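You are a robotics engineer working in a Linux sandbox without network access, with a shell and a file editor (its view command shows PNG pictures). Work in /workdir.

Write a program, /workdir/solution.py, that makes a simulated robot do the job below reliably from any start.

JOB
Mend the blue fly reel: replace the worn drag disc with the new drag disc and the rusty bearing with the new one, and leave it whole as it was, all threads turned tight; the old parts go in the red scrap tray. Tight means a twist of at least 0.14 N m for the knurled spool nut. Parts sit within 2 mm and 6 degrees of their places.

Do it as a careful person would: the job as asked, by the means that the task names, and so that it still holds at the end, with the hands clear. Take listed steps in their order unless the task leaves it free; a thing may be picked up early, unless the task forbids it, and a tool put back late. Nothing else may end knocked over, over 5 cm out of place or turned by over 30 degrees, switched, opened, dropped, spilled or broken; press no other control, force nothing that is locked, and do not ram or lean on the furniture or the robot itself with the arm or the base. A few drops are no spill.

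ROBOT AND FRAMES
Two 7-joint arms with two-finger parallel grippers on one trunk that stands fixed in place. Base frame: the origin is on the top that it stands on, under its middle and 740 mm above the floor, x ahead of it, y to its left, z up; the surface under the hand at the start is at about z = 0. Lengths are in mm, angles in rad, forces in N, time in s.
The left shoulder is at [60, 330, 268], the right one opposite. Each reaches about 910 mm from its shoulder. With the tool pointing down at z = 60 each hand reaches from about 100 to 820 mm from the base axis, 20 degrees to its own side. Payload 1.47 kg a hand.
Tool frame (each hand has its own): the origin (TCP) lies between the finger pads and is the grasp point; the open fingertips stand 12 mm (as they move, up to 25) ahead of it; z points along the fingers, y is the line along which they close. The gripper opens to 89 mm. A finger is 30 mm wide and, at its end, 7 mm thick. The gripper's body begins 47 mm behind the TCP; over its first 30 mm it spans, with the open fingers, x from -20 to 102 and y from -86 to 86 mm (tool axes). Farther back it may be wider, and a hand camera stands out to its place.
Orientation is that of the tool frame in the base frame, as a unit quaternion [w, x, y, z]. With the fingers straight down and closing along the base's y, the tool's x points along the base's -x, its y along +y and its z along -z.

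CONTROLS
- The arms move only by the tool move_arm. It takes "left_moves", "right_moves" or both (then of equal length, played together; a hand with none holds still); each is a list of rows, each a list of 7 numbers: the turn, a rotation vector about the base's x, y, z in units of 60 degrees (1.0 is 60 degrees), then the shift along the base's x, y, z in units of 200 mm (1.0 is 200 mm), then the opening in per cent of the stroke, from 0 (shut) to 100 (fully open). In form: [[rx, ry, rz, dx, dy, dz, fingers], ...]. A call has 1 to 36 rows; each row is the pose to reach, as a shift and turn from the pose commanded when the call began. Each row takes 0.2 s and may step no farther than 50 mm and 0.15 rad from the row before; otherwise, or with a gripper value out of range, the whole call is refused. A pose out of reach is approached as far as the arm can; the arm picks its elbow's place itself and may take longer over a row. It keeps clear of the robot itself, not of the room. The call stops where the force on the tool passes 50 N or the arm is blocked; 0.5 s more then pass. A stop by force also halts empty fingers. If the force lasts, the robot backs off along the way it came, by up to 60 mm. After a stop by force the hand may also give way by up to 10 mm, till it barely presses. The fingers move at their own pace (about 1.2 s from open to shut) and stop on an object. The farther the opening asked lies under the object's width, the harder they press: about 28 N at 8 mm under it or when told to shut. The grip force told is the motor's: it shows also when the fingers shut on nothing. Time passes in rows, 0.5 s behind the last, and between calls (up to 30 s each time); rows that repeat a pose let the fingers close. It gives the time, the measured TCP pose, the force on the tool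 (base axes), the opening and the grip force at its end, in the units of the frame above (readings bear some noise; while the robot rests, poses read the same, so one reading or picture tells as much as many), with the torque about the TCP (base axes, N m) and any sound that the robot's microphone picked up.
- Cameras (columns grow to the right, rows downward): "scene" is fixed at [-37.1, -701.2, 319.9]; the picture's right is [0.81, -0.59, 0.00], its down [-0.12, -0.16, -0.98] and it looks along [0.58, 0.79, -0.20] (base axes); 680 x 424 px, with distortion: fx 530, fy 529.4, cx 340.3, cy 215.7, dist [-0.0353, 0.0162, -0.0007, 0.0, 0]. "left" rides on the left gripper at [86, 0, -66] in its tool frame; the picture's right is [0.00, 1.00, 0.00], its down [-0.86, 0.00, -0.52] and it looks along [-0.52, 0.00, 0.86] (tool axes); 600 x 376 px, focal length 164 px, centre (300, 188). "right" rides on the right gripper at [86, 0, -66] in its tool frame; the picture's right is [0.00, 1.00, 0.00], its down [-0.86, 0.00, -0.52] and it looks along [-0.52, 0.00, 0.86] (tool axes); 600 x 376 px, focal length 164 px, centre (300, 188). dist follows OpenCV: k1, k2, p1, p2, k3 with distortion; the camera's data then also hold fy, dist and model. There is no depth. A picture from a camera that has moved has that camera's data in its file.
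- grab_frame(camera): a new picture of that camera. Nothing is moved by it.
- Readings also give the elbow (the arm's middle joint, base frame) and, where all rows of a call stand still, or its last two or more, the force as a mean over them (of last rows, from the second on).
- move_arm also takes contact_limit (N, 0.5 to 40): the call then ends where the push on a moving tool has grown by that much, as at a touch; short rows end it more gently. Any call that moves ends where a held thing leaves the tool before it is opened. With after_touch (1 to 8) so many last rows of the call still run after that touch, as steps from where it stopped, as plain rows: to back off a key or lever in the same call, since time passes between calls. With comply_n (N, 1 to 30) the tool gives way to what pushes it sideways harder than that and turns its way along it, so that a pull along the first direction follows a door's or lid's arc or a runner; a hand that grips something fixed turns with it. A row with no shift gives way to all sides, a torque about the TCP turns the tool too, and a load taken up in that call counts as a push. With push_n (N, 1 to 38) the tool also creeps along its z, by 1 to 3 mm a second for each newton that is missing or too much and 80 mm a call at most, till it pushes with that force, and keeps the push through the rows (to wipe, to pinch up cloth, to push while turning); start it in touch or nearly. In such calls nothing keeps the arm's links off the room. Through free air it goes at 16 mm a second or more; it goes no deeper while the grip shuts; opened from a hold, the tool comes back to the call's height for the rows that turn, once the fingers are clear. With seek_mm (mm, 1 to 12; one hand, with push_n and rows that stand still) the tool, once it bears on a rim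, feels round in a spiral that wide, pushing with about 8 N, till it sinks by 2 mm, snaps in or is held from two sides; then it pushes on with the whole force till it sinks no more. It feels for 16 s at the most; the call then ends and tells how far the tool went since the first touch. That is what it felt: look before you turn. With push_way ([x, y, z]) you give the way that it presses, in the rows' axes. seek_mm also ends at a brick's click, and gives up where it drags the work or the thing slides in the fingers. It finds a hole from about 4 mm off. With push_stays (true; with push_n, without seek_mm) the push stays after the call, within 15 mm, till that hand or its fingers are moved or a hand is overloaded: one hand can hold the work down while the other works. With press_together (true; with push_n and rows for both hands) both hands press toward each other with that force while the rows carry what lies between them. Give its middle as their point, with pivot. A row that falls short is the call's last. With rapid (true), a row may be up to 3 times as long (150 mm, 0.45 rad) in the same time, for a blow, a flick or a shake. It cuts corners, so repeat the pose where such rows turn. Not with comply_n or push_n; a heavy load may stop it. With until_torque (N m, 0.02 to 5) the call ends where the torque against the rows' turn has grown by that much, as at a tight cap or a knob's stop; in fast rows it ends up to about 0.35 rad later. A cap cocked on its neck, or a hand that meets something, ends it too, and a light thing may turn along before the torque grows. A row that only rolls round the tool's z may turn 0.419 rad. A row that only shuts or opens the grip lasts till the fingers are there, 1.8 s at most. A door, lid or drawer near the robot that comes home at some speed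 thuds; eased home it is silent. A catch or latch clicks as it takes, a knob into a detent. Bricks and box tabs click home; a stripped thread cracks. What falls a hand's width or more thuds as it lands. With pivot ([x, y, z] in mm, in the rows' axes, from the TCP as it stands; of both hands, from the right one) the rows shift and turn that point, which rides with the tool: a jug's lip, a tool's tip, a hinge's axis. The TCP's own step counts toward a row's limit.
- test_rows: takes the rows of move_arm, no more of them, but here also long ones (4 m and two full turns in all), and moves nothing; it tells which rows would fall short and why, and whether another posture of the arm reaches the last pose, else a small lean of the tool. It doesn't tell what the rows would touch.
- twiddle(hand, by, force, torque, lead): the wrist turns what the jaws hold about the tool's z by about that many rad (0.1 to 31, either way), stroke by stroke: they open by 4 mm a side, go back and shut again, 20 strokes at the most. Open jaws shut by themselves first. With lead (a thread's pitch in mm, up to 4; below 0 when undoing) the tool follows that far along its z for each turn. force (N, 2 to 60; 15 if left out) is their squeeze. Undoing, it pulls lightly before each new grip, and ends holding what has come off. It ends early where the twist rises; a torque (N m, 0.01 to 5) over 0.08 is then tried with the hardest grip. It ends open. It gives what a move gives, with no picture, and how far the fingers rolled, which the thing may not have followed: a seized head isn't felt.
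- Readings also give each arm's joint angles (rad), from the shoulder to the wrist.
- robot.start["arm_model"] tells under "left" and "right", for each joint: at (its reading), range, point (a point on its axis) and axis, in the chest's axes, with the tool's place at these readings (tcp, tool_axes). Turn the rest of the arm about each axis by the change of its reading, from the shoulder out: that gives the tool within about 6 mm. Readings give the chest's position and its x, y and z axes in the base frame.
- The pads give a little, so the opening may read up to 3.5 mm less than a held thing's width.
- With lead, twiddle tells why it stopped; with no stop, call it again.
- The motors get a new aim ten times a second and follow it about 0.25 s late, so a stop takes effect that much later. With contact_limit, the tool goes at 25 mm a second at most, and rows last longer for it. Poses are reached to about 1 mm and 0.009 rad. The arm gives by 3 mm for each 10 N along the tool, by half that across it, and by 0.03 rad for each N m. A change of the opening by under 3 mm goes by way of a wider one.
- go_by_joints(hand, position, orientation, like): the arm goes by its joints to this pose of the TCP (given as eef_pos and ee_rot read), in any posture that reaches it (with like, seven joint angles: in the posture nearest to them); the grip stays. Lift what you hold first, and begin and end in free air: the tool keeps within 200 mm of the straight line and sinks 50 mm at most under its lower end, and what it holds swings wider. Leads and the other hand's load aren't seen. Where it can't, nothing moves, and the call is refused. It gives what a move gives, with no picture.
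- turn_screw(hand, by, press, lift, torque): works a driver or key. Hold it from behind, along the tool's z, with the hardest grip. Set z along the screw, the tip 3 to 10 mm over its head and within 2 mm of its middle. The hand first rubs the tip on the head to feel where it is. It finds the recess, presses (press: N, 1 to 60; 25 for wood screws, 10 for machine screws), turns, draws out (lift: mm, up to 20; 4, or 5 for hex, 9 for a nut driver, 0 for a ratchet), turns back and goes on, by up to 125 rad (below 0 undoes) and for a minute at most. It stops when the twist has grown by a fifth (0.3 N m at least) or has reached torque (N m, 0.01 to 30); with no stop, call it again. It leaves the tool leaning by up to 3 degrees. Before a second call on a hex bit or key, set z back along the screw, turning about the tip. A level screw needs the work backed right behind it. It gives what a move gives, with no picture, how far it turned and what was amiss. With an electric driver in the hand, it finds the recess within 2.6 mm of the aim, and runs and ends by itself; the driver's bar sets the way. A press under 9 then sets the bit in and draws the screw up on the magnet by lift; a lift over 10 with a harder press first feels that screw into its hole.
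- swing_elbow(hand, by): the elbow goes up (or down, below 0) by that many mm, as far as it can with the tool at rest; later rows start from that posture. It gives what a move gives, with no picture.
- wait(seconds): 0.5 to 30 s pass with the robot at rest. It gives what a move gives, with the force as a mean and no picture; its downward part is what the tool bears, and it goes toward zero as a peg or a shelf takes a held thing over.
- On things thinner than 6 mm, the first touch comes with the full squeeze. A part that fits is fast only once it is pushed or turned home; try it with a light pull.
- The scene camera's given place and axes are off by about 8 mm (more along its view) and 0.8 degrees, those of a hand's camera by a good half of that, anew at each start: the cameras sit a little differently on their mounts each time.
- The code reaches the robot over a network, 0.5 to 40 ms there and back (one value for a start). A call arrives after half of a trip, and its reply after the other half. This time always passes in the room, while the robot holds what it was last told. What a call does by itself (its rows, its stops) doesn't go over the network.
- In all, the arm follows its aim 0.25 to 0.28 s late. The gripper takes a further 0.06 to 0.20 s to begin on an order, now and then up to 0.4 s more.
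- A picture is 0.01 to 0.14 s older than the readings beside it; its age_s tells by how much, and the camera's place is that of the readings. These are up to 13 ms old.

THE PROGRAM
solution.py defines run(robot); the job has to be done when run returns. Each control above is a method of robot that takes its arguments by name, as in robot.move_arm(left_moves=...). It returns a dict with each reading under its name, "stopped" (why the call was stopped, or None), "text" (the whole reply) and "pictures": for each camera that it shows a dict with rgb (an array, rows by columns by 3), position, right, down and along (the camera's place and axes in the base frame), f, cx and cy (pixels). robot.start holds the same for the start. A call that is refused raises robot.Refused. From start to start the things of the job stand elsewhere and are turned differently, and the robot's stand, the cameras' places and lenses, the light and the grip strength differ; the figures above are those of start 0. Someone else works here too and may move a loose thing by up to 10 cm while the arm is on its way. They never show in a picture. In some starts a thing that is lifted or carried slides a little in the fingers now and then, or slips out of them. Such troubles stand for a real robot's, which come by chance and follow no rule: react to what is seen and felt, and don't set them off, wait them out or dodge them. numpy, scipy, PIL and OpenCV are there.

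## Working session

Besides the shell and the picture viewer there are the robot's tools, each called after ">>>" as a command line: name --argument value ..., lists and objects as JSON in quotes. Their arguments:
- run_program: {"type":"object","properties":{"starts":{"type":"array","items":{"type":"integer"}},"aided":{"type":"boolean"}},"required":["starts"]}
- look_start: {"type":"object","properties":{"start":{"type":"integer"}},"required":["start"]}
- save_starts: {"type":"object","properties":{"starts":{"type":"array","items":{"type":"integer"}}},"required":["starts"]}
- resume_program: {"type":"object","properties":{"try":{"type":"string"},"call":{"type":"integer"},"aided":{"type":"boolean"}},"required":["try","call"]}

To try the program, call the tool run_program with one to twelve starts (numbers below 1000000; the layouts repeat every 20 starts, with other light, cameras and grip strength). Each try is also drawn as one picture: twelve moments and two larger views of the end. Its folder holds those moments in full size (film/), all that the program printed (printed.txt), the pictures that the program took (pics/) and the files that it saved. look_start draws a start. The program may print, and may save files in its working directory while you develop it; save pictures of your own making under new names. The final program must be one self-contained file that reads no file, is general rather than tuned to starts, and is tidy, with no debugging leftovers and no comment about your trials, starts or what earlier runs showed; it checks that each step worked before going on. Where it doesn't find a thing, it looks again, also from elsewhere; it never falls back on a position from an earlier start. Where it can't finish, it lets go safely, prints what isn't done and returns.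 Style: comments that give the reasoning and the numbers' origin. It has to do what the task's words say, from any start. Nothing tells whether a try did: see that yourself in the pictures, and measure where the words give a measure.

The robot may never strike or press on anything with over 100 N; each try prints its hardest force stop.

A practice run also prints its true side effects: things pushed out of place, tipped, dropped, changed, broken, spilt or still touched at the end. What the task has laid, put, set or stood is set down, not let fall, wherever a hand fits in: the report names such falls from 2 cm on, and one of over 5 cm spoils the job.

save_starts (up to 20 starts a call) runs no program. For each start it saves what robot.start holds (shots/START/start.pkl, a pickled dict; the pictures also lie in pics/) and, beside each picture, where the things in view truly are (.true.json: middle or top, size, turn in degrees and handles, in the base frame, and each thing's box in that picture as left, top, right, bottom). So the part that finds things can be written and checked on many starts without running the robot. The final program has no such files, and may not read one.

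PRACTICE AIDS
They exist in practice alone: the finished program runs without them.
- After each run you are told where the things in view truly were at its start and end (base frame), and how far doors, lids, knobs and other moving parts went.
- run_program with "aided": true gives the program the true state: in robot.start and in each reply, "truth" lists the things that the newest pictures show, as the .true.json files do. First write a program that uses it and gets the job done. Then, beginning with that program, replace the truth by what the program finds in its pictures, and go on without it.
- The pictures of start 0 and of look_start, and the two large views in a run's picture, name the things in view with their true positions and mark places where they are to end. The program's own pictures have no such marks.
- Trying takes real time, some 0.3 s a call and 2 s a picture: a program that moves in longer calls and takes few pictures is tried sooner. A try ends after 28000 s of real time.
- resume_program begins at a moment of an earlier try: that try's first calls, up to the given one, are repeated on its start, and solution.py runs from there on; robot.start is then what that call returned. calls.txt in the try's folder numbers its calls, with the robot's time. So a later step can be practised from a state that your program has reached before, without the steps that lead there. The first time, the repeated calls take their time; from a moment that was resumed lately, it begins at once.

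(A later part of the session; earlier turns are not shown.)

>>> run_program --starts '[111,112,113,114,115,116,117,119,122,126,123,138]' --aided true

```text
start 111: the program ran to its end; ended at 1972 s after 1065 calls; force stops 0; side effects: none; picture: runs/025_start111/film.png
truly, at the start (base frame, mm): new drag disc middle [351.0, -136.0, 5.0], turned -100.0 degrees; new bearing middle [228.0, -153.0, 4.0], turned -62.0 degrees; reel spool middle [248.0, 50.0, 52.0], turned -90.0 degrees; knurled spool nut middle [248.0, 50.0, 72.0], turned -90.0 degrees; red scrap tray top [348.0, 350.0, 4.0], turned -93.0 degrees; reel leaflet middle [531.0, 12.0, 133.0], turned -86.0 degrees; scrap tray middle [348.0, 350.0, 11.0], turned -93.0 degrees
truly, at the end (base frame, mm): new drag disc middle [248.0, 50.0, 30.0], turned -90.0 degrees; clutch plate middle [248.0, 51.0, 40.0], turned -89.0 degrees; reel spool middle [310.0, 210.0, 24.0], turned -90.0 degrees; knurled spool nut middle [280.0, -90.0, 6.0], turned -17.0 degrees; worn drag disc middle [350.0, 333.0, 9.0], turned 119.0 degrees; rusty bearing middle [351.0, 385.0, 8.0], turned -75.0 degrees; red scrap tray top [348.0, 350.0, 4.0], turned -93.0 degrees
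Trying again: the worn drag disc has left the fingers.
Trying again: the new drag disc has left the fingers.
Trying again: the clutch plate has left the fingers.
Trying again: the new bearing has left the fingers.
Trying again: the fingers did not close on the new bearing.
Trying again: the fingers did not close on the new bearing.
Stopped: the new bearing is nowhere to be seen. Not done: fit the new bearing, fit the spool, tighten the spool nut, turn back the spool.

start 112: the program ran to its end; ended at 825 s after 859 calls; force stops 0; side effects: none; picture: runs/025_start112/film.png
truly, at the start (base frame, mm): new drag disc middle [199.0, -222.0, 5.0], turned -25.0 degrees; new bearing middle [347.0, -189.0, 4.0], turned 65.0 degrees; reel spool middle [248.0, -50.0, 52.0], turned -90.0 degrees; knurled spool nut middle [248.0, -50.0, 72.0], turned -90.0 degrees; red scrap tray top [348.0, 250.0, 4.0], turned -93.0 degrees; reel leaflet middle [554.0, -131.0, 133.0], turned -91.0 degrees; scrap tray middle [348.0, 250.0, 11.0], turned -93.0 degrees
truly, at the end (base frame, mm): new drag disc middle [199.0, -222.0, 5.0], turned -25.0 degrees; clutch plate middle [142.0, -70.0, 6.0], turned 3.0 degrees; new bearing middle [347.0, -189.0, 4.0], turned 65.0 degrees; reel spool middle [250.0, 113.0, 24.0], turned -95.0 degrees; knurled spool nut middle [150.0, 81.0, 6.0], turned -47.0 degrees; worn drag disc middle [248.0, -50.0, 30.0], turned -90.0 degrees; rusty bearing middle [346.0, 216.0, 8.0], turned -118.0 degrees; red scrap tray top [348.0, 250.0, 4.0], turned -93.0 degrees; scrap tray middle [348.0, 250.0, 11.0], turned -93.0 degrees; reel leaflet middle [554.0, -131.0, 133.0], turned -91.0 degrees
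Trying again: the spool has left the fingers.
Trying again: the rusty bearing has left the fingers.
Trying again: the clutch plate has left the fingers.
Trying again: the left hand cannot get to [419. 298.].
Trying again: the left hand cannot get to [419. 298.].
Trying again: the left hand cannot get to [419. 298.].
Trying again: the left hand cannot get to [419. 298.].
Trying again: the left hand cannot get to [419. 298.].
Trying again: the left hand cannot get to [419. 298.].
Stopped: no attempt with the clutch plate worked. Not done: take off the clutch plate, scrap the worn drag disc, fit the new drag disc, fit the clutch plate, fit the new bearing, fit the spool, tighten the spool nut, turn back the spool.
The hand could not be cleared: the left hand cannot get to [419. 298.].

start 113: the program ran to its end; ended at 1803 s after 2962 calls; force stops 0; side effects: none; picture: runs/025_start113/film.png
truly, at the start (base frame, mm): new drag disc middle [212.0, -322.0, 5.0], turned 73.0 degrees; new bearing middle [165.0, -64.0, 4.0], turned -71.0 degrees; reel spool middle [248.0, -150.0, 52.0], turned -90.0 degrees; knurled spool nut middle [248.0, -150.0, 72.0], turned -90.0 degrees; red scrap tray top [348.0, 150.0, 4.0], turned -93.0 degrees; reel oil bottle middle [578.0, -670.0, 48.0], turned -90.0 degrees; reel leaflet middle [513.0, -190.0, 133.0], turned -80.0 degrees; reel cleaner bottle middle [598.0, -760.0, 70.0], turned -90.0 degrees; scrap tray middle [348.0, 150.0, 11.0], turned -93.0 degrees
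truly, at the end (base frame, mm): new drag disc middle [248.0, -150.0, 30.0], turned 0.0 degrees; clutch plate middle [117.0, -140.0, 6.0], turned 85.0 degrees; new bearing middle [219.0, -129.0, 29.0], turned -84.0 degrees; reel spool middle [250.0, 10.0, 24.0], turned -90.0 degrees; knurled spool nut middle [161.0, -10.0, 6.0], turned -75.0 degrees; worn drag disc middle [348.0, 168.0, 9.0], turned -78.0 degrees; rusty bearing middle [347.0, 117.0, 8.0], turned 0.0 degrees; red scrap tray top [348.0, 150.0, 4.0], turned -93.0 degrees; scrap tray middle [348.0, 150.0, 11.0], turned -93.0 degrees; reel leaflet middle [513.0, -190.0, 133.0], turned -80.0 degrees
Trying again: the clutch plate has left the fingers.
Trying again: the worn drag disc has left the fingers.
Trying again: the new drag disc has left the fingers.
Trying again: the fingers met something on their way down.
Trying again: the clutch plate has left the fingers.
Trying again: the new bearing has left the fingers.
Trying again: the clutch plate has left the fingers.
Trying again: the left hand cannot get to [419. 298.].
Trying again: the left hand cannot get to [419. 298.].
Trying again: the left hand cannot get to [419. 298.].
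Trying again: the left hand cannot get to [419. 298.].
Trying again: the left hand cannot get to [419. 298.].
Trying again: the left hand cannot get to [419. 298.].
Stopped: no attempt with the new bearing worked. Not done: fit the new bearing, fit the spool, tighten the spool nut, turn back the spool.
The hand could not be cleared: the left hand cannot get to [419. 298.].

start 114: the program ran to its end; ended at 795 s after 2201 calls; force stops 0; side effects: none; picture: runs/025_start114/film.png
truly, at the start (base frame, mm): new drag disc middle [224.0, -193.0, 5.0], turned -60.0 degrees; new bearing middle [315.0, -126.0, 4.0], turned 175.0 degrees; reel spool middle [248.0, 0.0, 52.0], turned -90.0 degrees; knurled spool nut middle [248.0, 0.0, 72.0], turned -90.0 degrees; red scrap tray top [348.0, 300.0, 4.0], turned -93.0 degrees; scrap tray middle [348.0, 300.0, 11.0], turned -93.0 degrees; reel leaflet middle [526.0, -29.0, 133.0], turned -96.0 degrees
truly, at the end (base frame, mm): new drag disc middle [146.0, -66.0, 5.0], turned 40.0 degrees; clutch plate middle [310.0, -200.0, 6.0], turned -135.0 degrees; new bearing middle [315.0, -126.0, 4.0], turned 175.0 degrees; reel spool middle [269.0, 161.0, 24.0], turned -90.0 degrees; knurled spool nut middle [257.0, -134.0, 6.0], turned -72.0 degrees; worn drag disc middle [349.0, 317.0, 9.0], turned -33.0 degrees; rusty bearing middle [347.0, 267.0, 8.0], turned -73.0 degrees; red scrap tray top [348.0, 300.0, 4.0], turned -93.0 degrees; reel leaflet middle [526.0, -29.0, 133.0], turned -96.0 degrees
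Trying again: the new drag disc has left the fingers.
Trying again: the left hand cannot get to [144. -66.].
Trying again: the left hand cannot get to [419. 298.].
Trying again: the left hand cannot get to [419. 298.].
Trying again: the left hand cannot get to [419. 298.].
Trying again: the left hand cannot get to [419. 298.].
Trying again: the left hand cannot get to [419. 298.].
Stopped: no attempt with the new drag disc worked. Not done: fit the new drag disc, fit the clutch plate, fit the new bearing, fit the spool, tighten the spool nut, turn back the spool.
The hand could not be cleared: the left hand cannot get to [419. 298.].

start 115: the program ran to its end; ended at 2458 s after 1390 calls; force stops 1, the hardest at 50 N; side effects: service nut on the floor; picture: runs/025_start115/film.png
truly, at the start (base frame, mm): new drag disc middle [420.0, -309.0, 5.0], turned -50.0 degrees; new bearing middle [450.0, -232.0, 4.0], turned 90.0 degrees; reel spool middle [298.0, -100.0, 52.0], turned -90.0 degrees; knurled spool nut middle [298.0, -100.0, 72.0], turned -90.0 degrees; red scrap tray top [398.0, 200.0, 4.0], turned -93.0 degrees; reel leaflet middle [596.0, -151.0, 133.0], turned -88.0 degrees; scrap tray middle [398.0, 200.0, 11.0], turned -93.0 degrees
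truly, at the end (base frame, mm): reel spool middle [298.0, -100.0, 52.0], turned -90.0 degrees; worn drag disc middle [401.0, 218.0, 9.0], turned -75.0 degrees; rusty bearing middle [396.0, 166.0, 8.0], turned 0.0 degrees; red scrap tray top [398.0, 200.0, 4.0], turned -93.0 degrees
Trying again: the clutch plate has left the fingers.
Trying again: the new bearing has left the fingers.
Trying again: the spool has left the fingers.
Trying again: the fingers did not close on the spool.
Trying again: the spool nut has left the fingers.
Trying again: the fingers did not close on the spool nut.
Trying again: the fingers met something on their way down.
Stopped: the spool nut is nowhere to be seen. Not done: tighten the spool nut, turn back the spool.

start 116: the program ran to its end; ended at 739 s after 2476 calls; force stops 0; side effects: none; picture: runs/025_start116/film.png
truly, at the start (base frame, mm): new drag disc middle [259.0, -218.0, 5.0], turned 1.0 degrees; new bearing middle [447.0, -222.0, 4.0], turned 113.0 degrees; reel spool middle [298.0, -50.0, 52.0], turned -90.0 degrees; knurled spool nut middle [298.0, -50.0, 72.0], turned -90.0 degrees; red scrap tray top [398.0, 250.0, 4.0], turned -93.0 degrees; scrap tray middle [398.0, 250.0, 11.0], turned -93.0 degrees; reel leaflet middle [606.0, -21.0, 133.0], turned -88.0 degrees
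truly, at the end (base frame, mm): new drag disc middle [259.0, -218.0, 5.0], turned 1.0 degrees; clutch plate middle [298.0, -50.0, 40.0], turned -90.0 degrees; new bearing middle [447.0, -222.0, 4.0], turned 113.0 degrees; reel spool middle [159.0, -62.0, 24.0], turned -90.0 degrees; knurled spool nut middle [303.0, 70.0, 6.0], turned 171.0 degrees; worn drag disc middle [298.0, -50.0, 30.0], turned -90.0 degrees; rusty bearing middle [332.0, -185.0, 4.0], turned 95.0 degrees; red scrap tray top [398.0, 250.0, 4.0], turned -93.0 degrees; reel leaflet middle [606.0, -21.0, 133.0], turned -88.0 degrees
Trying again: the spool nut has left the fingers.
Trying again: the rusty bearing has left the fingers.
Trying again: the left hand cannot get to [ 333. -185.].
Trying again: the left hand cannot get to [419. 298.].
Trying again: the left hand cannot get to [419. 298.].
Trying again: the left hand cannot get to [419. 298.].
Trying again: the left hand cannot get to [419. 298.].
Trying again: the left hand cannot get to [419. 298.].
Stopped: no attempt with the rusty bearing worked. Not done: scrap the rusty bearing, take off the clutch plate, scrap the worn drag disc, fit the new drag disc, fit the clutch plate, fit the new bearing, fit the spool, tighten the spool nut, turn back the spool.
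The hand could not be cleared: the left hand cannot get to [419. 298.].

start 117: the program ran to its end; ended at 2663 s after 1431 calls; force stops 0; side effects: none; picture: runs/025_start117/film.png
truly, at the start (base frame, mm): new drag disc middle [197.0, -275.0, 5.0], turned 155.0 degrees; new bearing middle [304.0, -104.0, 4.0], turned -131.0 degrees; reel spool middle [298.0, 50.0, 52.0], turned -90.0 degrees; knurled spool nut middle [298.0, 50.0, 72.0], turned -90.0 degrees; red scrap tray top [398.0, 350.0, 4.0], turned -93.0 degrees; reel leaflet middle [570.0, 16.0, 133.0], turned -80.0 degrees; scrap tray middle [398.0, 350.0, 11.0], turned -93.0 degrees
truly, at the end (base frame, mm): reel spool middle [298.0, 50.0, 52.0], turned -89.0 degrees; knurled spool nut middle [298.0, 50.0, 72.0], turned 88.0 degrees; worn drag disc middle [401.0, 367.0, 9.0], turned -32.0 degrees; rusty bearing middle [399.0, 315.0, 8.0], turned 60.0 degrees; red scrap tray top [398.0, 350.0, 4.0], turned -93.0 degrees
Trying again: the rusty bearing has left the fingers.
Trying again: the clutch plate has left the fingers.
Trying again: the worn drag disc has left the fingers.
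Trying again: the new drag disc has left the fingers.
Trying again: the clutch plate has left the fingers.
Trying again: the clutch plate has left the fingers.
Trying again: the new bearing has left the fingers.
Trying again: the spool has left the fingers.
Trying again: the spool nut has left the fingers.
The reel is mended and the old parts are in the tray.

start 119: the program ran to its end; ended at 1520 s after 774 calls; force stops 0; side effects: none; picture: runs/025_start119/film.png
truly, at the start (base frame, mm): new drag disc middle [292.0, -300.0, 5.0], turned -70.0 degrees; new bearing middle [154.0, -187.0, 4.0], turned -7.0 degrees; reel spool middle [248.0, -150.0, 52.0], turned -90.0 degrees; knurled spool nut middle [248.0, -150.0, 72.0], turned -90.0 degrees; red scrap tray top [348.0, 150.0, 4.0], turned -93.0 degrees; reel leaflet middle [524.0, -126.0, 133.0], turned -92.0 degrees; scrap tray middle [348.0, 150.0, 11.0], turned -93.0 degrees
truly, at the end (base frame, mm): reel spool middle [248.0, -150.0, 52.0], turned -88.0 degrees; knurled spool nut middle [248.0, -150.0, 72.0], turned -61.0 degrees; worn drag disc middle [348.0, 167.0, 9.0], turned -90.0 degrees; rusty bearing middle [347.0, 116.0, 8.0], turned -180.0 degrees; red scrap tray top [348.0, 150.0, 4.0], turned -93.0 degrees
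Trying again: the clutch plate has left the fingers.
Trying again: the fingers did not close on the clutch plate.
Trying again: the new bearing has left the fingers.
Trying again: the left hand was held up on its way.
Trying again: the spool has left the fingers.
Trying again: the spool nut has left the fingers.
Trying again: the fingers met something on their way down.
The reel is mended and the old parts are in the tray.

start 122: the program ran to its end; ended at 3002 s after 1620 calls; force stops 0; side effects: none; picture: runs/025_start122/film.png
truly, at the start (base frame, mm): new drag disc middle [197.0, -309.0, 5.0], turned -26.0 degrees; new bearing middle [12.0, -176.0, 4.0], turned -146.0 degrees; reel spool middle [198.0, -100.0, 52.0], turned -90.0 degrees; knurled spool nut middle [198.0, -100.0, 72.0], turned -90.0 degrees; red scrap tray top [298.0, 200.0, 4.0], turned -93.0 degrees; reel oil bottle middle [528.0, -620.0, 48.0], turned -90.0 degrees; reel leaflet middle [479.0, -121.0, 133.0], turned -93.0 degrees; reel cleaner bottle middle [548.0, -710.0, 70.0], turned -90.0 degrees
truly, at the end (base frame, mm): reel spool middle [198.0, -100.0, 52.0], turned -90.0 degrees; knurled spool nut middle [198.0, -100.0, 72.0], turned -149.0 degrees; worn drag disc middle [298.0, 218.0, 9.0], turned 31.0 degrees; rusty bearing middle [301.0, 167.0, 8.0], turned -17.0 degrees; red scrap tray top [298.0, 200.0, 4.0], turned -93.0 degrees
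Trying again: the rusty bearing has left the fingers.
Trying again: the clutch plate has left the fingers.
Trying again: the worn drag disc has left the fingers.
Trying again: the rusty bearing has left the fingers.
Trying again: the new drag disc has left the fingers.
Trying again: the clutch plate has left the fingers.
Trying again: the new bearing sits 5 mm off in the fingers.
Trying again: the new bearing has left the fingers.
Trying again: the fingers met something on their way down.
Trying again: the spool has left the fingers.
Trying again: the spool nut has left the fingers.
The reel is mended and the old parts are in the tray.

start 126: the program ran to its end; ended at 1816 s after 932 calls; force stops 1, the hardest at 50 N; side effects: reel cleaner tipped; reel cleaner was pushed out of place; picture: runs/025_start126/film.png
truly, at the start (base frame, mm): new drag disc middle [154.0, -232.0, 5.0], turned -149.0 degrees; new bearing middle [258.0, -230.0, 4.0], turned -36.0 degrees; reel spool middle [148.0, -50.0, 52.0], turned -90.0 degrees; knurled spool nut middle [148.0, -50.0, 72.0], turned -90.0 degrees; red scrap tray top [248.0, 250.0, 4.0], turned -93.0 degrees; reel leaflet middle [401.0, -140.0, 133.0], turned -92.0 degrees; reel oil bottle middle [478.0, -570.0, 48.0], turned -90.0 degrees; reel cleaner bottle middle [498.0, -660.0, 70.0], turned -90.0 degrees; scrap tray middle [248.0, 250.0, 11.0], turned -93.0 degrees
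truly, at the end (base frame, mm): new drag disc middle [154.0, -232.0, 5.0], turned -149.0 degrees; clutch plate middle [-10.0, -62.0, 6.0], turned -123.0 degrees; new bearing middle [258.0, -230.0, 4.0], turned -36.0 degrees; reel spool middle [213.0, 107.0, 24.0], turned -83.0 degrees; knurled spool nut middle [356.0, 178.0, 6.0], turned 25.0 degrees; worn drag disc middle [148.0, -50.0, 30.0], turned -90.0 degrees; rusty bearing middle [246.0, 216.0, 8.0], turned 17.0 degrees; red scrap tray top [248.0, 250.0, 4.0], turned -93.0 degrees; reel leaflet middle [401.0, -140.0, 133.0], turned -92.0 degrees
Trying again: the spool nut has left the fingers.
Trying again: the fingers met something on their way down.
Trying again: the spool has left the fingers.
Trying again: the rusty bearing has left the fingers.
Trying again: the clutch plate has left the fingers.
Trying again: the right hand was held up on its way.
Trying again: the right hand was held up on its way.
Trying again: the right hand was held up on its way.
Trying again: the right hand was held up on its way.
Trying again: the right hand was held up on its way.
Trying again: the right hand was held up on its way.
Stopped: no attempt with the clutch plate worked. Not done: take off the clutch plate, scrap the worn drag disc, fit the new drag disc, fit the clutch plate, fit the new bearing, fit the spool, tighten the spool nut, turn back the spool.

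start 123: the program ran to its end; ended at 541 s after 1566 calls; force stops 0; side effects: service bearing worn is still touched; picture: runs/025_start123/film.png
truly, at the start (base frame, mm): new drag disc middle [19.0, -103.0, 5.0], turned -53.0 degrees; new bearing middle [57.0, -206.0, 4.0], turned -110.0 degrees; reel spool middle [148.0, 0.0, 52.0], turned -90.0 degrees; knurled spool nut middle [148.0, 0.0, 72.0], turned -90.0 degrees; red scrap tray top [248.0, 300.0, 4.0], turned -93.0 degrees; reel leaflet middle [416.0, -17.0, 133.0], turned -101.0 degrees; scrap tray middle [248.0, 300.0, 11.0], turned -93.0 degrees
truly, at the end (base frame, mm): new drag disc middle [19.0, -103.0, 5.0], turned -53.0 degrees; clutch plate middle [148.0, 0.0, 40.0], turned -90.0 degrees; new bearing middle [57.0, -206.0, 4.0], turned -110.0 degrees; reel spool middle [260.0, 152.0, 24.0], turned -90.0 degrees; knurled spool nut middle [179.0, -140.0, 6.0], turned -30.0 degrees; worn drag disc middle [148.0, 0.0, 30.0], turned -90.0 degrees; rusty bearing middle [254.0, 274.0, 30.0], turned -114.0 degrees; red scrap tray top [248.0, 300.0, 4.0], turned -93.0 degrees; scrap tray middle [248.0, 300.0, 11.0], turned -93.0 degrees; reel leaflet middle [416.0, -17.0, 133.0], turned -101.0 degrees
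Trying again: the left hand was held up on its way.
Stopped: there is no place to lay the rusty bearing down. Not done: scrap the rusty bearing, take off the clutch plate, scrap the worn drag disc, fit the new drag disc, fit the clutch plate, fit the new bearing, fit the spool, tighten the spool nut, turn back the spool.
The hand could not be cleared: there is no place to lay the rusty bearing down.

start 138: the program ran to its end; ended at 1129 s after 2736 calls; force stops 0; side effects: none; picture: runs/025_start138/film.png
truly, at the start (base frame, mm): new drag disc middle [30.0, -135.0, 5.0], turned 3.0 degrees; new bearing middle [215.0, -99.0, 4.0], turned -77.0 degrees; reel spool middle [198.0, 50.0, 52.0], turned -90.0 degrees; knurled spool nut middle [198.0, 50.0, 72.0], turned -90.0 degrees; red scrap tray top [298.0, 350.0, 4.0], turned -93.0 degrees; reel leaflet middle [446.0, -48.0, 133.0], turned -101.0 degrees; scrap tray middle [298.0, 350.0, 11.0], turned -93.0 degrees
truly, at the end (base frame, mm): 
Trying again: the rusty bearing has left the fingers.
Trying again: the clutch plate has left the fingers.
Trying again: the worn drag disc has left the fingers.
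Trying again: the left hand was held up on its way.
Trying again: the left hand cannot get to [419. 298.].
Trying again: the left hand cannot get to [419. 298.].
Trying again: the left hand cannot get to [419. 298.].
Trying again: the left hand cannot get to [419. 298.].
Trying again: the left hand cannot get to [419. 298.].
Stopped: no attempt with the worn drag disc worked. Not done: scrap the rusty bearing, take off the clutch plate, scrap the worn drag disc, fit the new drag disc, fit the clutch plate, fit the new bearing, fit the spool, tighten the spool nut, turn back the spool.
The hand could not be cleared: the left hand cannot get to [419. 298.].
```

```bash
cd /workdir; ls; wc -l src/*.py; cat dev/build.sh; tail -15 /tmp/t_lie.out
```

```text
__pycache__
dev
pics
runs
shots
solution.py
src
start0
  207 src/10_head.py
  208 src/20_arm.py
   92 src/30_view.py
  174 src/40_find.py
  107 src/45_lie.py
  126 src/50_table.py
  287 src/60_crew.py
  200 src/65_rescue.py
  324 src/70_job.py
 1725 total
#!/bin/sh
# build.sh        -> solution.py with the logging hook;  build.sh final -> without
cd /workdir; cat src/*.py > solution.py; [ "$1" = final ] || cat dev/hook.py >> solution.py
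python -m py_compile solution.py && wc -l solution.py
clutch plate 55 ok share 0.29..0.74 e 1.0 dt 1.2 | bad 0
new bearing 8 ok share 0.14..0.19 e 0.8 dt 2.8 | bad 16 24.115-94(t90 s0.10 e75/18) 24.115-36(t90 s0.13 e82/5) 24.115-92(t90 s0.13 e83/3) 24.115-5(t90 s0.14 e82/4) 24.115-78(t90 s0.11 e79/5) 24.115-31(t90 s0.13 e82/1)
new drag disc 11 ok share 0.40..0.72 e 1.1 dt 3.6 | bad 1 23.118-0(t0 s0.96 e3/9)
rusty bearing 28 ok share 0.31..0.45 e 1.3 dt 2.4 | bad 1 24.112-9(t0 s0.74 e2/11)
spool 51 ok share 0.20..0.94 e 0.9 dt 1.0 | bad 1 24.115-0(t0 s0.20 e3/177)
spool nut 30 ok share 0.16..0.66 e 1.3 dt 1.8 | bad 4 24.119-15(t90 s0.33 e1/57) 24.119-12(t90 s0.16 e5/44) 24.119-0(t90 s0.18 e3/5) 24.119-10(t90 s0.18 e3/4)
worn drag disc 37 ok share 0.33..0.57 e 1.6 dt 0.8 | bad 5 24.117-7(t163 s0.45 e1/147) 24.112-14(t141 s0.43 e1/101) 24.111-19(t137 s0.48 e1/93) 24.111-18(t137 s0.47 e1/93) 22.77-2(t123 s0.47 e0/66)
time 22.3
```

```bash
cd /workdir; cat src/10_head.py src/20_arm.py
```

```text
"""Mend the blue fly reel: swap its drag disc and its bearing.

The leaflet stacks the parts on the spindle in this order: drag disc (on a square seat), clutch
plate, bearing, spool, nut.  The program takes them off from the top, lays the good ones on free
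table and the old ones in the tray, and builds the stack up again with the new ones.

Everything is found with the hand cameras, whose mounts are first calibrated on the reel.  A loose
thing is looked at again right before it is gripped, and each step is checked by the fingers'
opening, by the height at which the part bears, and in a picture.

Lengths are in mm, angles in rad, forces in N, all in the base frame unless said otherwise.
"""
from contextlib import suppress
from dataclasses import dataclass
from itertools import product
from typing import NamedTuple

import cv2
import numpy as np
from scipy import ndimage
from scipy.optimize import least_squares
from scipy.spatial.transform import Rotation

# The reel on its board, measured in pictures and by touch.  The reel's own frame has its origin on
# the spindle and its x towards the block that holds the reel's foot.
BOARD_FRONT, BOARD_BACK, BOARD_HALF_WIDTH, BOARD_TOP = -62.0, 95.0, 85.0, 10.0
FRAME_INSIDE, FRAME_RADIUS, FRAME_FLOOR, FRAME_TOP = 45.5, 50.0, 25.0, 53.0
SPINDLE_RADIUS, SPINDLE_TOP = 4.0, 74.0
REEL_TOP = 78.0
SPOOL_FACE = 56.0
SPOOL_RING = 27.0             # radius of the blue line on the spool's face
HANDLE_ORBIT = 38.0           # from the spool's axis to its handle and its brass counterweight
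HANDLE_WIDTH = 12.0
THREAD_PITCH = 1.25
NUT_TORQUE = 0.23             # N m: the 0.14 asked for, plus four times the noise of the reading

TRAY_HALF = (70.0, 50.0)
TRAY_FLOOR, TRAY_RIM = 4.0, 22.0
LEAFLET_TOP = 265.0           # the tallest thing on the table

SHOULDER = (60.0, 330.0, 268.0)     # the left one
STROKE = 89.0                 # the gripper's full opening
FINGER_HALF = 15.0            # half of a finger's width
LEANS = np.radians(np.arange(-44, 67, 2))       # farther, the camera or the gripper's back meets the table
ARM_SPAN = 635.0              # shoulder to wrist: 649 by the arm model, less a margin
ARM_FOLD = 110.0              # the least level distance of the wrist from the shoulder
WRIST_IN_TOOL = (76.0, 247.0)  # the wrist lies so far beside the tool's axis and behind the TCP
OVER_LEAFLET = 330.0          # a TCP height at which even the held spool clears the leaflet
OVER_REEL = 87.0              # the height of whatever hangs lowest while the hand crosses the reel
CLEARANCE = 12.0              # under a part that is carried: the arm strays by up to half of that
CAMERA_OUT = 86.0             # from the tool's axis to the hand camera
MOUNT_SPREAD = np.array([4.0] * 3 + [0.008] * 3)     # how far that camera may sit off, as told

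# Colours as ranges of lightness, warmth and greenness beside the grey table (see View).  They are
# wide enough for both the lamp's glare and the hand's shadow.
GREY = ((-1.2, 0.35), (-0.2, 0.3), (-0.09, 0.09))
WOOD = ((-0.4, 1.0), (0.22, 0.9), (0.0, 0.2))
CORK = ((-0.8, 1.2), (0.3, 1.1), (-0.04, 0.17))
BLUE = ((-2.5, 1.5), (-3.0, -0.35), (-0.2, 0.25))
SEAL = ((-0.6, 1.5), (-1.0, -0.03), (-0.3, 0.0))
STEEL = ((0.08, 2.0), (-0.4, 0.38), (-0.14, 0.06))
METAL = ((-0.35, 2.0), (-0.4, 0.42), (-0.14, 0.06))      # steel at a slant mirrors the room, not the lamp
RED = ((-1.5, 1.0), (0.6, 3.0), (-1.0, -0.22))
BRASS = ((-2.0, 1.5), (0.3, 3.0), (0.17, 1.0))
RUST = ((-3.0, -0.15), (0.3, 1.6), (-0.26, 0.05))
WORN = ((-3.0, -0.35), (0.0, 0.8), (-0.12, 0.1))


class GiveUp(Exception):
    """The job cannot go on."""


class Setback(Exception):
    """A step did not work out; it can be tried again after a new look."""


def unit(angle):
    return np.stack([np.cos(angle), np.sin(angle)], -1)


def angle_of(vector):
    return float(np.arctan2(vector[1], vector[0]))


def wrap(angle, period=2 * np.pi):
    return (angle + period / 2) % period - period / 2


def turned(points, angle):
    c, s = np.cos(angle), np.sin(angle)
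    return np.asarray(points, float) @ np.array([[c, s], [-s, c]])


def at_height(xy, z):
    xy = np.asarray(xy, float)
    return np.concatenate([xy, np.broadcast_to(z, xy.shape[:-1])[..., None]], -1)


def length(vectors):
    return np.linalg.norm(vectors, axis=-1)


def from_lines(point, start, ends):
    """The distance of a point from the straight lines between a start and each of the ends."""
    ways = ends - start
    along = np.clip(ways @ (point - start) / (length(ways) ** 2 + 1), 0, 1)
    return length(start + ways * along[..., None] - point)


def penalty(shortfalls):
    """The weighted sum of the amounts by which wishes are missed."""
    return sum(weight * np.maximum(shortfall, 0) for weight, shortfall in shortfalls)


def best(rated):
    """Of tuples that begin with a merit, the one with the greatest."""
    return max(rated, key=lambda found: found[0])


class Place(NamedTuple):
    """Where a thing lies on the table and how it is turned."""
    xy: np.ndarray
    yaw: float

    def to_base(self, points):
        return self.xy + turned(points, self.yaw)

    def box_distance(self, xy, half, middle=(0.0, 0.0)):
        """Distance of points from a rectangle that is given in this frame; negative inside."""
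        beyond = np.abs(turned(xy - self.xy, -self.yaw) - middle) - half
        return length(np.maximum(beyond, 0)) + np.minimum(beyond.max(-1), 0)


def board_distance(reel, xy):
    return reel.box_distance(xy, ((BOARD_BACK - BOARD_FRONT) / 2, BOARD_HALF_WIDTH),
                             ((BOARD_BACK + BOARD_FRONT) / 2, 0.0))


class Band(NamedTuple):
    """A ring on a part's face, with the least share of it that a colour covers."""
    colour: tuple
    radii: tuple
    cover: float = 0.7
    shiny: bool = False       # whether the lamp's glare can wipe the colour out


class Tube(NamedTuple):
    """A piece of a part's body."""
    inner: float
    outer: float
    bottom: float
    top: float


@dataclass(eq=False)
class Part:
    """A round part of the reel.  Its heights count from its own underside."""
    name: str
    edges: tuple              # radius and height of each circle that shows, from below round to the top
    tubes: tuple              # its body; the last is the piece that it is gripped by
    grip_height: float        # height of the fingertips when it is gripped
    seat: float               # z of its underside in the whole reel
    bands: tuple              # the colours by which it is known
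    sides: tuple              # the colours of its underside and its top, however it lies
    period: float = 0.0       # the turn after which it sits the same again; 0 if any turn will do
    either_way: bool = False  # whether it may as well lie upside down
    on_spindle: bool = True
    xy: np.ndarray = None     # where it was last known to be
    level: float = 0.0        # z of its underside there
    yaw: float = 0.0          # how far it is turned from the way it sits in the reel

    def __post_init__(self):
        self.edges = np.array(self.edges, float)
        outer = self.edges[:, 0] > 0.8 * self.edges[:, 0].max()
        self.outline = self.edges[outer]
        self.radius, self.face = self.outline.max(0)
        self.rings = self.edges[~outer & (self.edges[:, 1] == self.face), 0]
        self.width, self.height = 2 * self.tubes[-1].outer, self.tubes[-1].top

    @property
    def foot(self):
        return at_height(self.xy, self.level)


def reel_parts():
    """The five parts in the order in which they come off, and then the two new ones."""
    bearing = dict(tubes=(Tube(0, 11, 0, 7),), grip_height=1.3, seat=45.3, either_way=True)
    disc = dict(tubes=(Tube(0, 25, 0, 9),), grip_height=1.6, seat=25.0)
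    return [
        Part("spool nut", ((4.5, 0), (14, 0), (13.8, 7.5), (11.6, 11.6)), (Tube(0, 14, 0, 12),),
             grip_height=3.0, seat=66.0, bands=(Band(BLUE, (0, 11)),), sides=(BLUE, BLUE)),
        Part("spool", ((4, 25), (29, 25), (29, 0), (45, 0), (49.5, 28), (28, 28), (26, 28), (12.5, 38), (4, 38)),
             (Tube(29, 45, 0, 25), Tube(0, 49.5, 23, 28), Tube(0, 12.5, 28, 38)),
             grip_height=30.0, seat=28.0, bands=(Band(STEEL, (30, 48), 0.6),), sides=(METAL, METAL),
             period=2 * np.pi),
        Part("rusty bearing", ((11, 0), (10.8, 6.6)), **bearing, bands=(Band(RUST, (5, 10)),), sides=(RUST, RUST)),
        Part("clutch plate", ((3.5, 0), (23.5, 0), (23.5, 2.6), (9.3, 11), (3.5, 11)),
             (Tube(0, 23.5, 0, 3), Tube(0, 9.35, 3, 11)),
             grip_height=4.8, seat=34.0, bands=(Band(BRASS, (11, 21), shiny=True),), sides=(BRASS, BRASS),
             period=2 * np.pi),
        Part("worn drag disc", ((25, 0), (24.3, 8.5)), **disc, bands=(Band(WORN, (13, 23)),), sides=(METAL, WORN)),
        Part("new drag disc", ((25, 0), (24.3, 8.5), (11, 8.5)), **disc, bands=(Band(CORK, (13, 23)),),
             sides=(METAL, CORK), period=np.pi / 2, on_spindle=False),
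        Part("new bearing", ((3.6, 0), (5.9, 0), (8.4, 0), (11, 0), (10.8, 6.6), (8.4, 6.6), (5.9, 6.6), (3.6, 6.6)), **bearing,
             bands=(Band(SEAL, (6, 8.5), 0.4), Band(STEEL, (8.8, 10.3), 0.5)), sides=(METAL, METAL), on_spindle=False)]


# ------------------------------------------------------------------------------------------ arms

def tip_length(gap):
    """How far the fingertips stand ahead of the TCP: they swing on 55 mm links, 12 mm when open."""
    return np.sqrt(55.0 ** 2 - (gap / 2 - 8.9) ** 2) - 29.75


class Pose(NamedTuple):
    """A tool pose with the fingers down.  The camera stands out towards heading, and a lean tips
    the fingers that way too, about the line along which they close."""
    xy: np.ndarray
    z: float
    heading: float
    lean: float = 0.0

    @property
    def position(self):
        return at_height(self.xy, self.z)

    @property
    def rotation(self):
        return Rotation.from_euler("ZXY", [self.heading, np.pi, self.lean])

    def at(self, z):
        return self._replace(z=z)


def hand_outline(pose, gap):
    """Points on the fingers and their links, on the gripper's body, the camera and the wrist."""
    finger = [(x, gap / 2 + y, tip_length(gap) - back) for x in np.linspace(-FINGER_HALF, FINGER_HALF, 7)
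              for back, thick in ((0, 7), (8, 7), (17, 11), (28, 11), (42, 16), (62, 42)) for y in (0, thick)]
    side = np.array(finger + [(-20, 0, -47), (15, 0, -47), (-35, 50, -47), (60, 25, -47), (100, 25, -67),
                              (-55, 20, -81), (-35, 35, -150), (35, 35, -150), (-45, 45, -270), (45, 45, -270)])
    return pose.position + pose.rotation.apply(np.vstack([side, side * [1, -1, 1]]))


class Hand:
    """One arm.  Rows count from the commanded pose, which the readings only give to about 1 mm,
    so the hand keeps its own estimate of it: the aim."""

    def __init__(self, robot, side, readings):
        self.robot, self.side, self.readings = robot, side, readings
        self.sign = 1 if side == "left" else -1
        self.shoulder = np.array([SHOULDER[0], SHOULDER[1] * self.sign])
        self.opening = STROKE
        self.mount = np.zeros(6)      # the camera's error: shift and turn in its own axes
        self.barred = []              # places that it turned out not to get to
        self.aim_position, self.aim_rotation = self.position, self.rotation

    def read(self, name):
        return self.readings[f"{self.side}_{name}"]

    @property
    def position(self):
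        return np.array(self.read("eef_pos"), float)

    @property
    def rotation(self):
        return Rotation.from_quat(np.roll(self.read("ee_rot"), -1))

    @property
    def gap(self):
        return self.read("finger_gap")

    @property
    def pose(self):
        """The measured pose, its heading counted from the arm's own direction as the wrist is."""
        xy, x_axis = self.position[:2], self.rotation.apply([1, 0, 0])
        near = self.azimuth(xy) + self.sign * self.read("joint angles")[6] / 2
        return Pose(xy, self.position[2], near + wrap(angle_of(x_axis) - near), np.arcsin(x_axis[2]))

    def azimuth(self, xy):
        return angle_of(xy - self.shoulder)

    def distance(self, xy):
        return length(xy - self.shoulder)

    def ceiling(self, xy, lean=0.0):
        """The greatest TCP height over xy that the arm spans, or -inf if it spans none."""
        out, up = turned([-WRIST_IN_TOOL[0], WRIST_IN_TOOL[1]], lean)
        wrist = self.distance(xy) + out
        return SHOULDER[2] - up + np.sqrt(ARM_SPAN ** 2 - wrist ** 2) if ARM_FOLD < wrist < ARM_SPAN else -np.inf

    def leans(self, xy, z):
        """The three least leans with which the hand gets to a place: outward where the arm is too
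        short, inward where it does not fold far enough."""
        leans = np.radians([0, 6, 10, 14, 18, 22, 26, 30]) * np.sign(self.distance(xy) - 450)
        return [lean for lean in leans if self.ceiling(xy, lean) >= z][:3]

    def strain(self, xy):
        """How ill places suit this arm.  Far out it is stretched; close in, the elbow swings out
        backwards, where a wall may be; and the trunk or the other arm can be in the way."""
        reach, from_trunk = self.distance(xy), from_lines(np.zeros(2), self.shoulder, xy)
        shortfalls = ((1, reach - 600), (10, reach - 670), (2, 330 - reach), (3, 120 - from_trunk),
                      (3, 270 - length(xy - self.shoulder * [1, -1])),
                      *((30, 60 - length(xy - place)) for place in self.barred))
        return penalty(shortfalls)

    def call(self, control, **arguments):
        """Runs a control that leaves the commanded pose wherever the tool ended."""
        reply = getattr(self.robot, control)(**arguments)
        self.readings.update(reply)
        self.aim_position, self.aim_rotation = self.position, self.rotation
        return reply

    def rows(self, poses):
        rows, before = [], np.zeros(3)
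        for pose in poses:
            turn = (pose.rotation * self.aim_rotation.inv()).as_rotvec()
            if length(turn - before) > np.pi:       # go on past half a turn, not back round
                turn -= 2 * np.pi * turn / length(turn)
            before = turn
            shift = pose.position - self.aim_position
            opening = np.clip(100 * self.opening / STROKE, 0, 100)
            rows.append([float(v) for v in (*turn / (np.pi / 3), *shift / 200, opening)])
        return {f"{self.side}_moves": rows}

    def play(self, poses, **options):
        """Moves through the poses.  Tells whether the hand got to the last one unhindered."""
        for first in range(0, len(poses), 20):
            piece = poses[first:first + 20]
            if self.call("move_arm", **self.rows(piece), **options)["stopped"]:
                return False
            if length(self.position - piece[-1].position) > 3:      # a swinging elbow makes the tool lag
                self.call("wait", seconds=1.0)
            miss = self.position - piece[-1].position
            twist = (self.rotation * piece[-1].rotation.inv()).as_rotvec()
            if length(miss) > 12 or length(twist) > 0.06:
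                return False
            if length(miss) < 3:      # the arm's error has a mean of zero: what stays is the aim's
                self.aim_position = piece[-1].position + 0.3 * miss
                self.aim_rotation = Rotation.from_rotvec(0.3 * twist) * piece[-1].rotation
        return True

    def nudge(self, shift=(0.0, 0.0, 0.0)):
        """One row that only shifts the tool, or only moves the fingers."""
        row = [0, 0, 0, *(float(v) / 200 for v in shift), float(np.clip(100 * self.opening / STROKE, 0, 100))]
        self.readings.update(self.robot.move_arm(**{f"{self.side}_moves": [row]}))
        self.aim_position = self.aim_position + shift

    def set_gap(self, opening):
        self.opening = opening
        self.nudge()

    def press(self, force, turn=0.0, rows=2, **options):
        """Pushes along the fingers with a force while turning about the vertical."""
        opening = float(100 * self.opening / STROKE)
        moves = [[0, 0, float(turn * k / rows / (np.pi / 3)), 0, 0, 0, opening] for k in range(1, rows + 1)]
        return self.call("move_arm", **{f"{self.side}_moves": moves}, push_n=force, **options)

    def path(self, start, *goals, step=36.0):
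        """Poses from start through the goals, on arcs about the shoulder: these keep clear of
        the arm's own base and keep the wrist within its range."""
        def polar(pose):
            return np.array([self.distance(pose.xy), self.azimuth(pose.xy), *pose[1:]])
        poses = []
        for a, b in zip(map(polar, (start, *goals)), map(polar, goals)):
            change = b - a
            way = length([change[0], change[1] * max(a[0], b[0]), change[2]])
            count = int(max(way / step, length(change[3:]) / 0.12)) + 1     # a row may turn 0.15
            for k in range(1, count + 1):
                reach, azimuth, *rest = a + change * k / count
                poses.append(Pose(self.shoulder + reach * unit(azimuth), *rest))
        return poses

    def go(self, goal, step=36.0, **options):
        now = self.pose
        goal = goal._replace(heading=now.heading + wrap(goal.heading - now.heading))
        return self.play(self.path(now, goal, step=step), **options)

    def settle(self, goal, tolerance=0.5):
        """Brings the measured TCP onto the goal.  The arm moves in steps of about 1 mm, so if it
        does not hit the tolerance soon, twice that will do."""
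        for allowed in np.linspace(tolerance, 2 * tolerance, 7):
            miss = goal.position - self.position
            if length(miss * [1, 1, 0.6]) < allowed:
                return
            self.nudge(0.6 * miss)

    def test(self, poses):
        """What the robot has against a path; empty if nothing."""
        sample = [poses[i] for i in np.unique(np.linspace(len(poses) - 1, 0, 30).astype(int))]
        text = self.robot.test_rows(**self.rows(sample))["text"]
        return "" if "every row is in reach" in text else text

    @property
    def winding(self):
        """How far the upper arm or the forearm has crept round about its own length."""
        return np.abs(self.read("joint angles")[2:5:2]).max()

    def unwind(self):
        """Takes the same pose in the plain posture, if it can: in one plane, with the elbow up."""
        like = [-self.sign * self.azimuth(self.pose.xy), 0.0, 0.0, 1.6, 0.0, 1.6, 0.0]
        with suppress(self.robot.Refused):
            self.call("go_by_joints", hand=self.side, position=self.read("eef_pos"),
                      orientation=self.read("ee_rot"), like=like)

    def rest_pose(self):
        """High enough for the other arm to work underneath, and inside the shoulders' width."""
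        azimuth = -0.09 * self.sign
        return Pose(self.shoulder + 360.0 * unit(azimuth), 500.0, azimuth)

    def look(self):
        """A picture may be older than the pose beside it, so the arm comes to rest first."""
        self.readings.update(self.robot.wait(seconds=0.5))
        return View(self.robot.grab_frame(camera=self.side)["pictures"][self.side], self)
```

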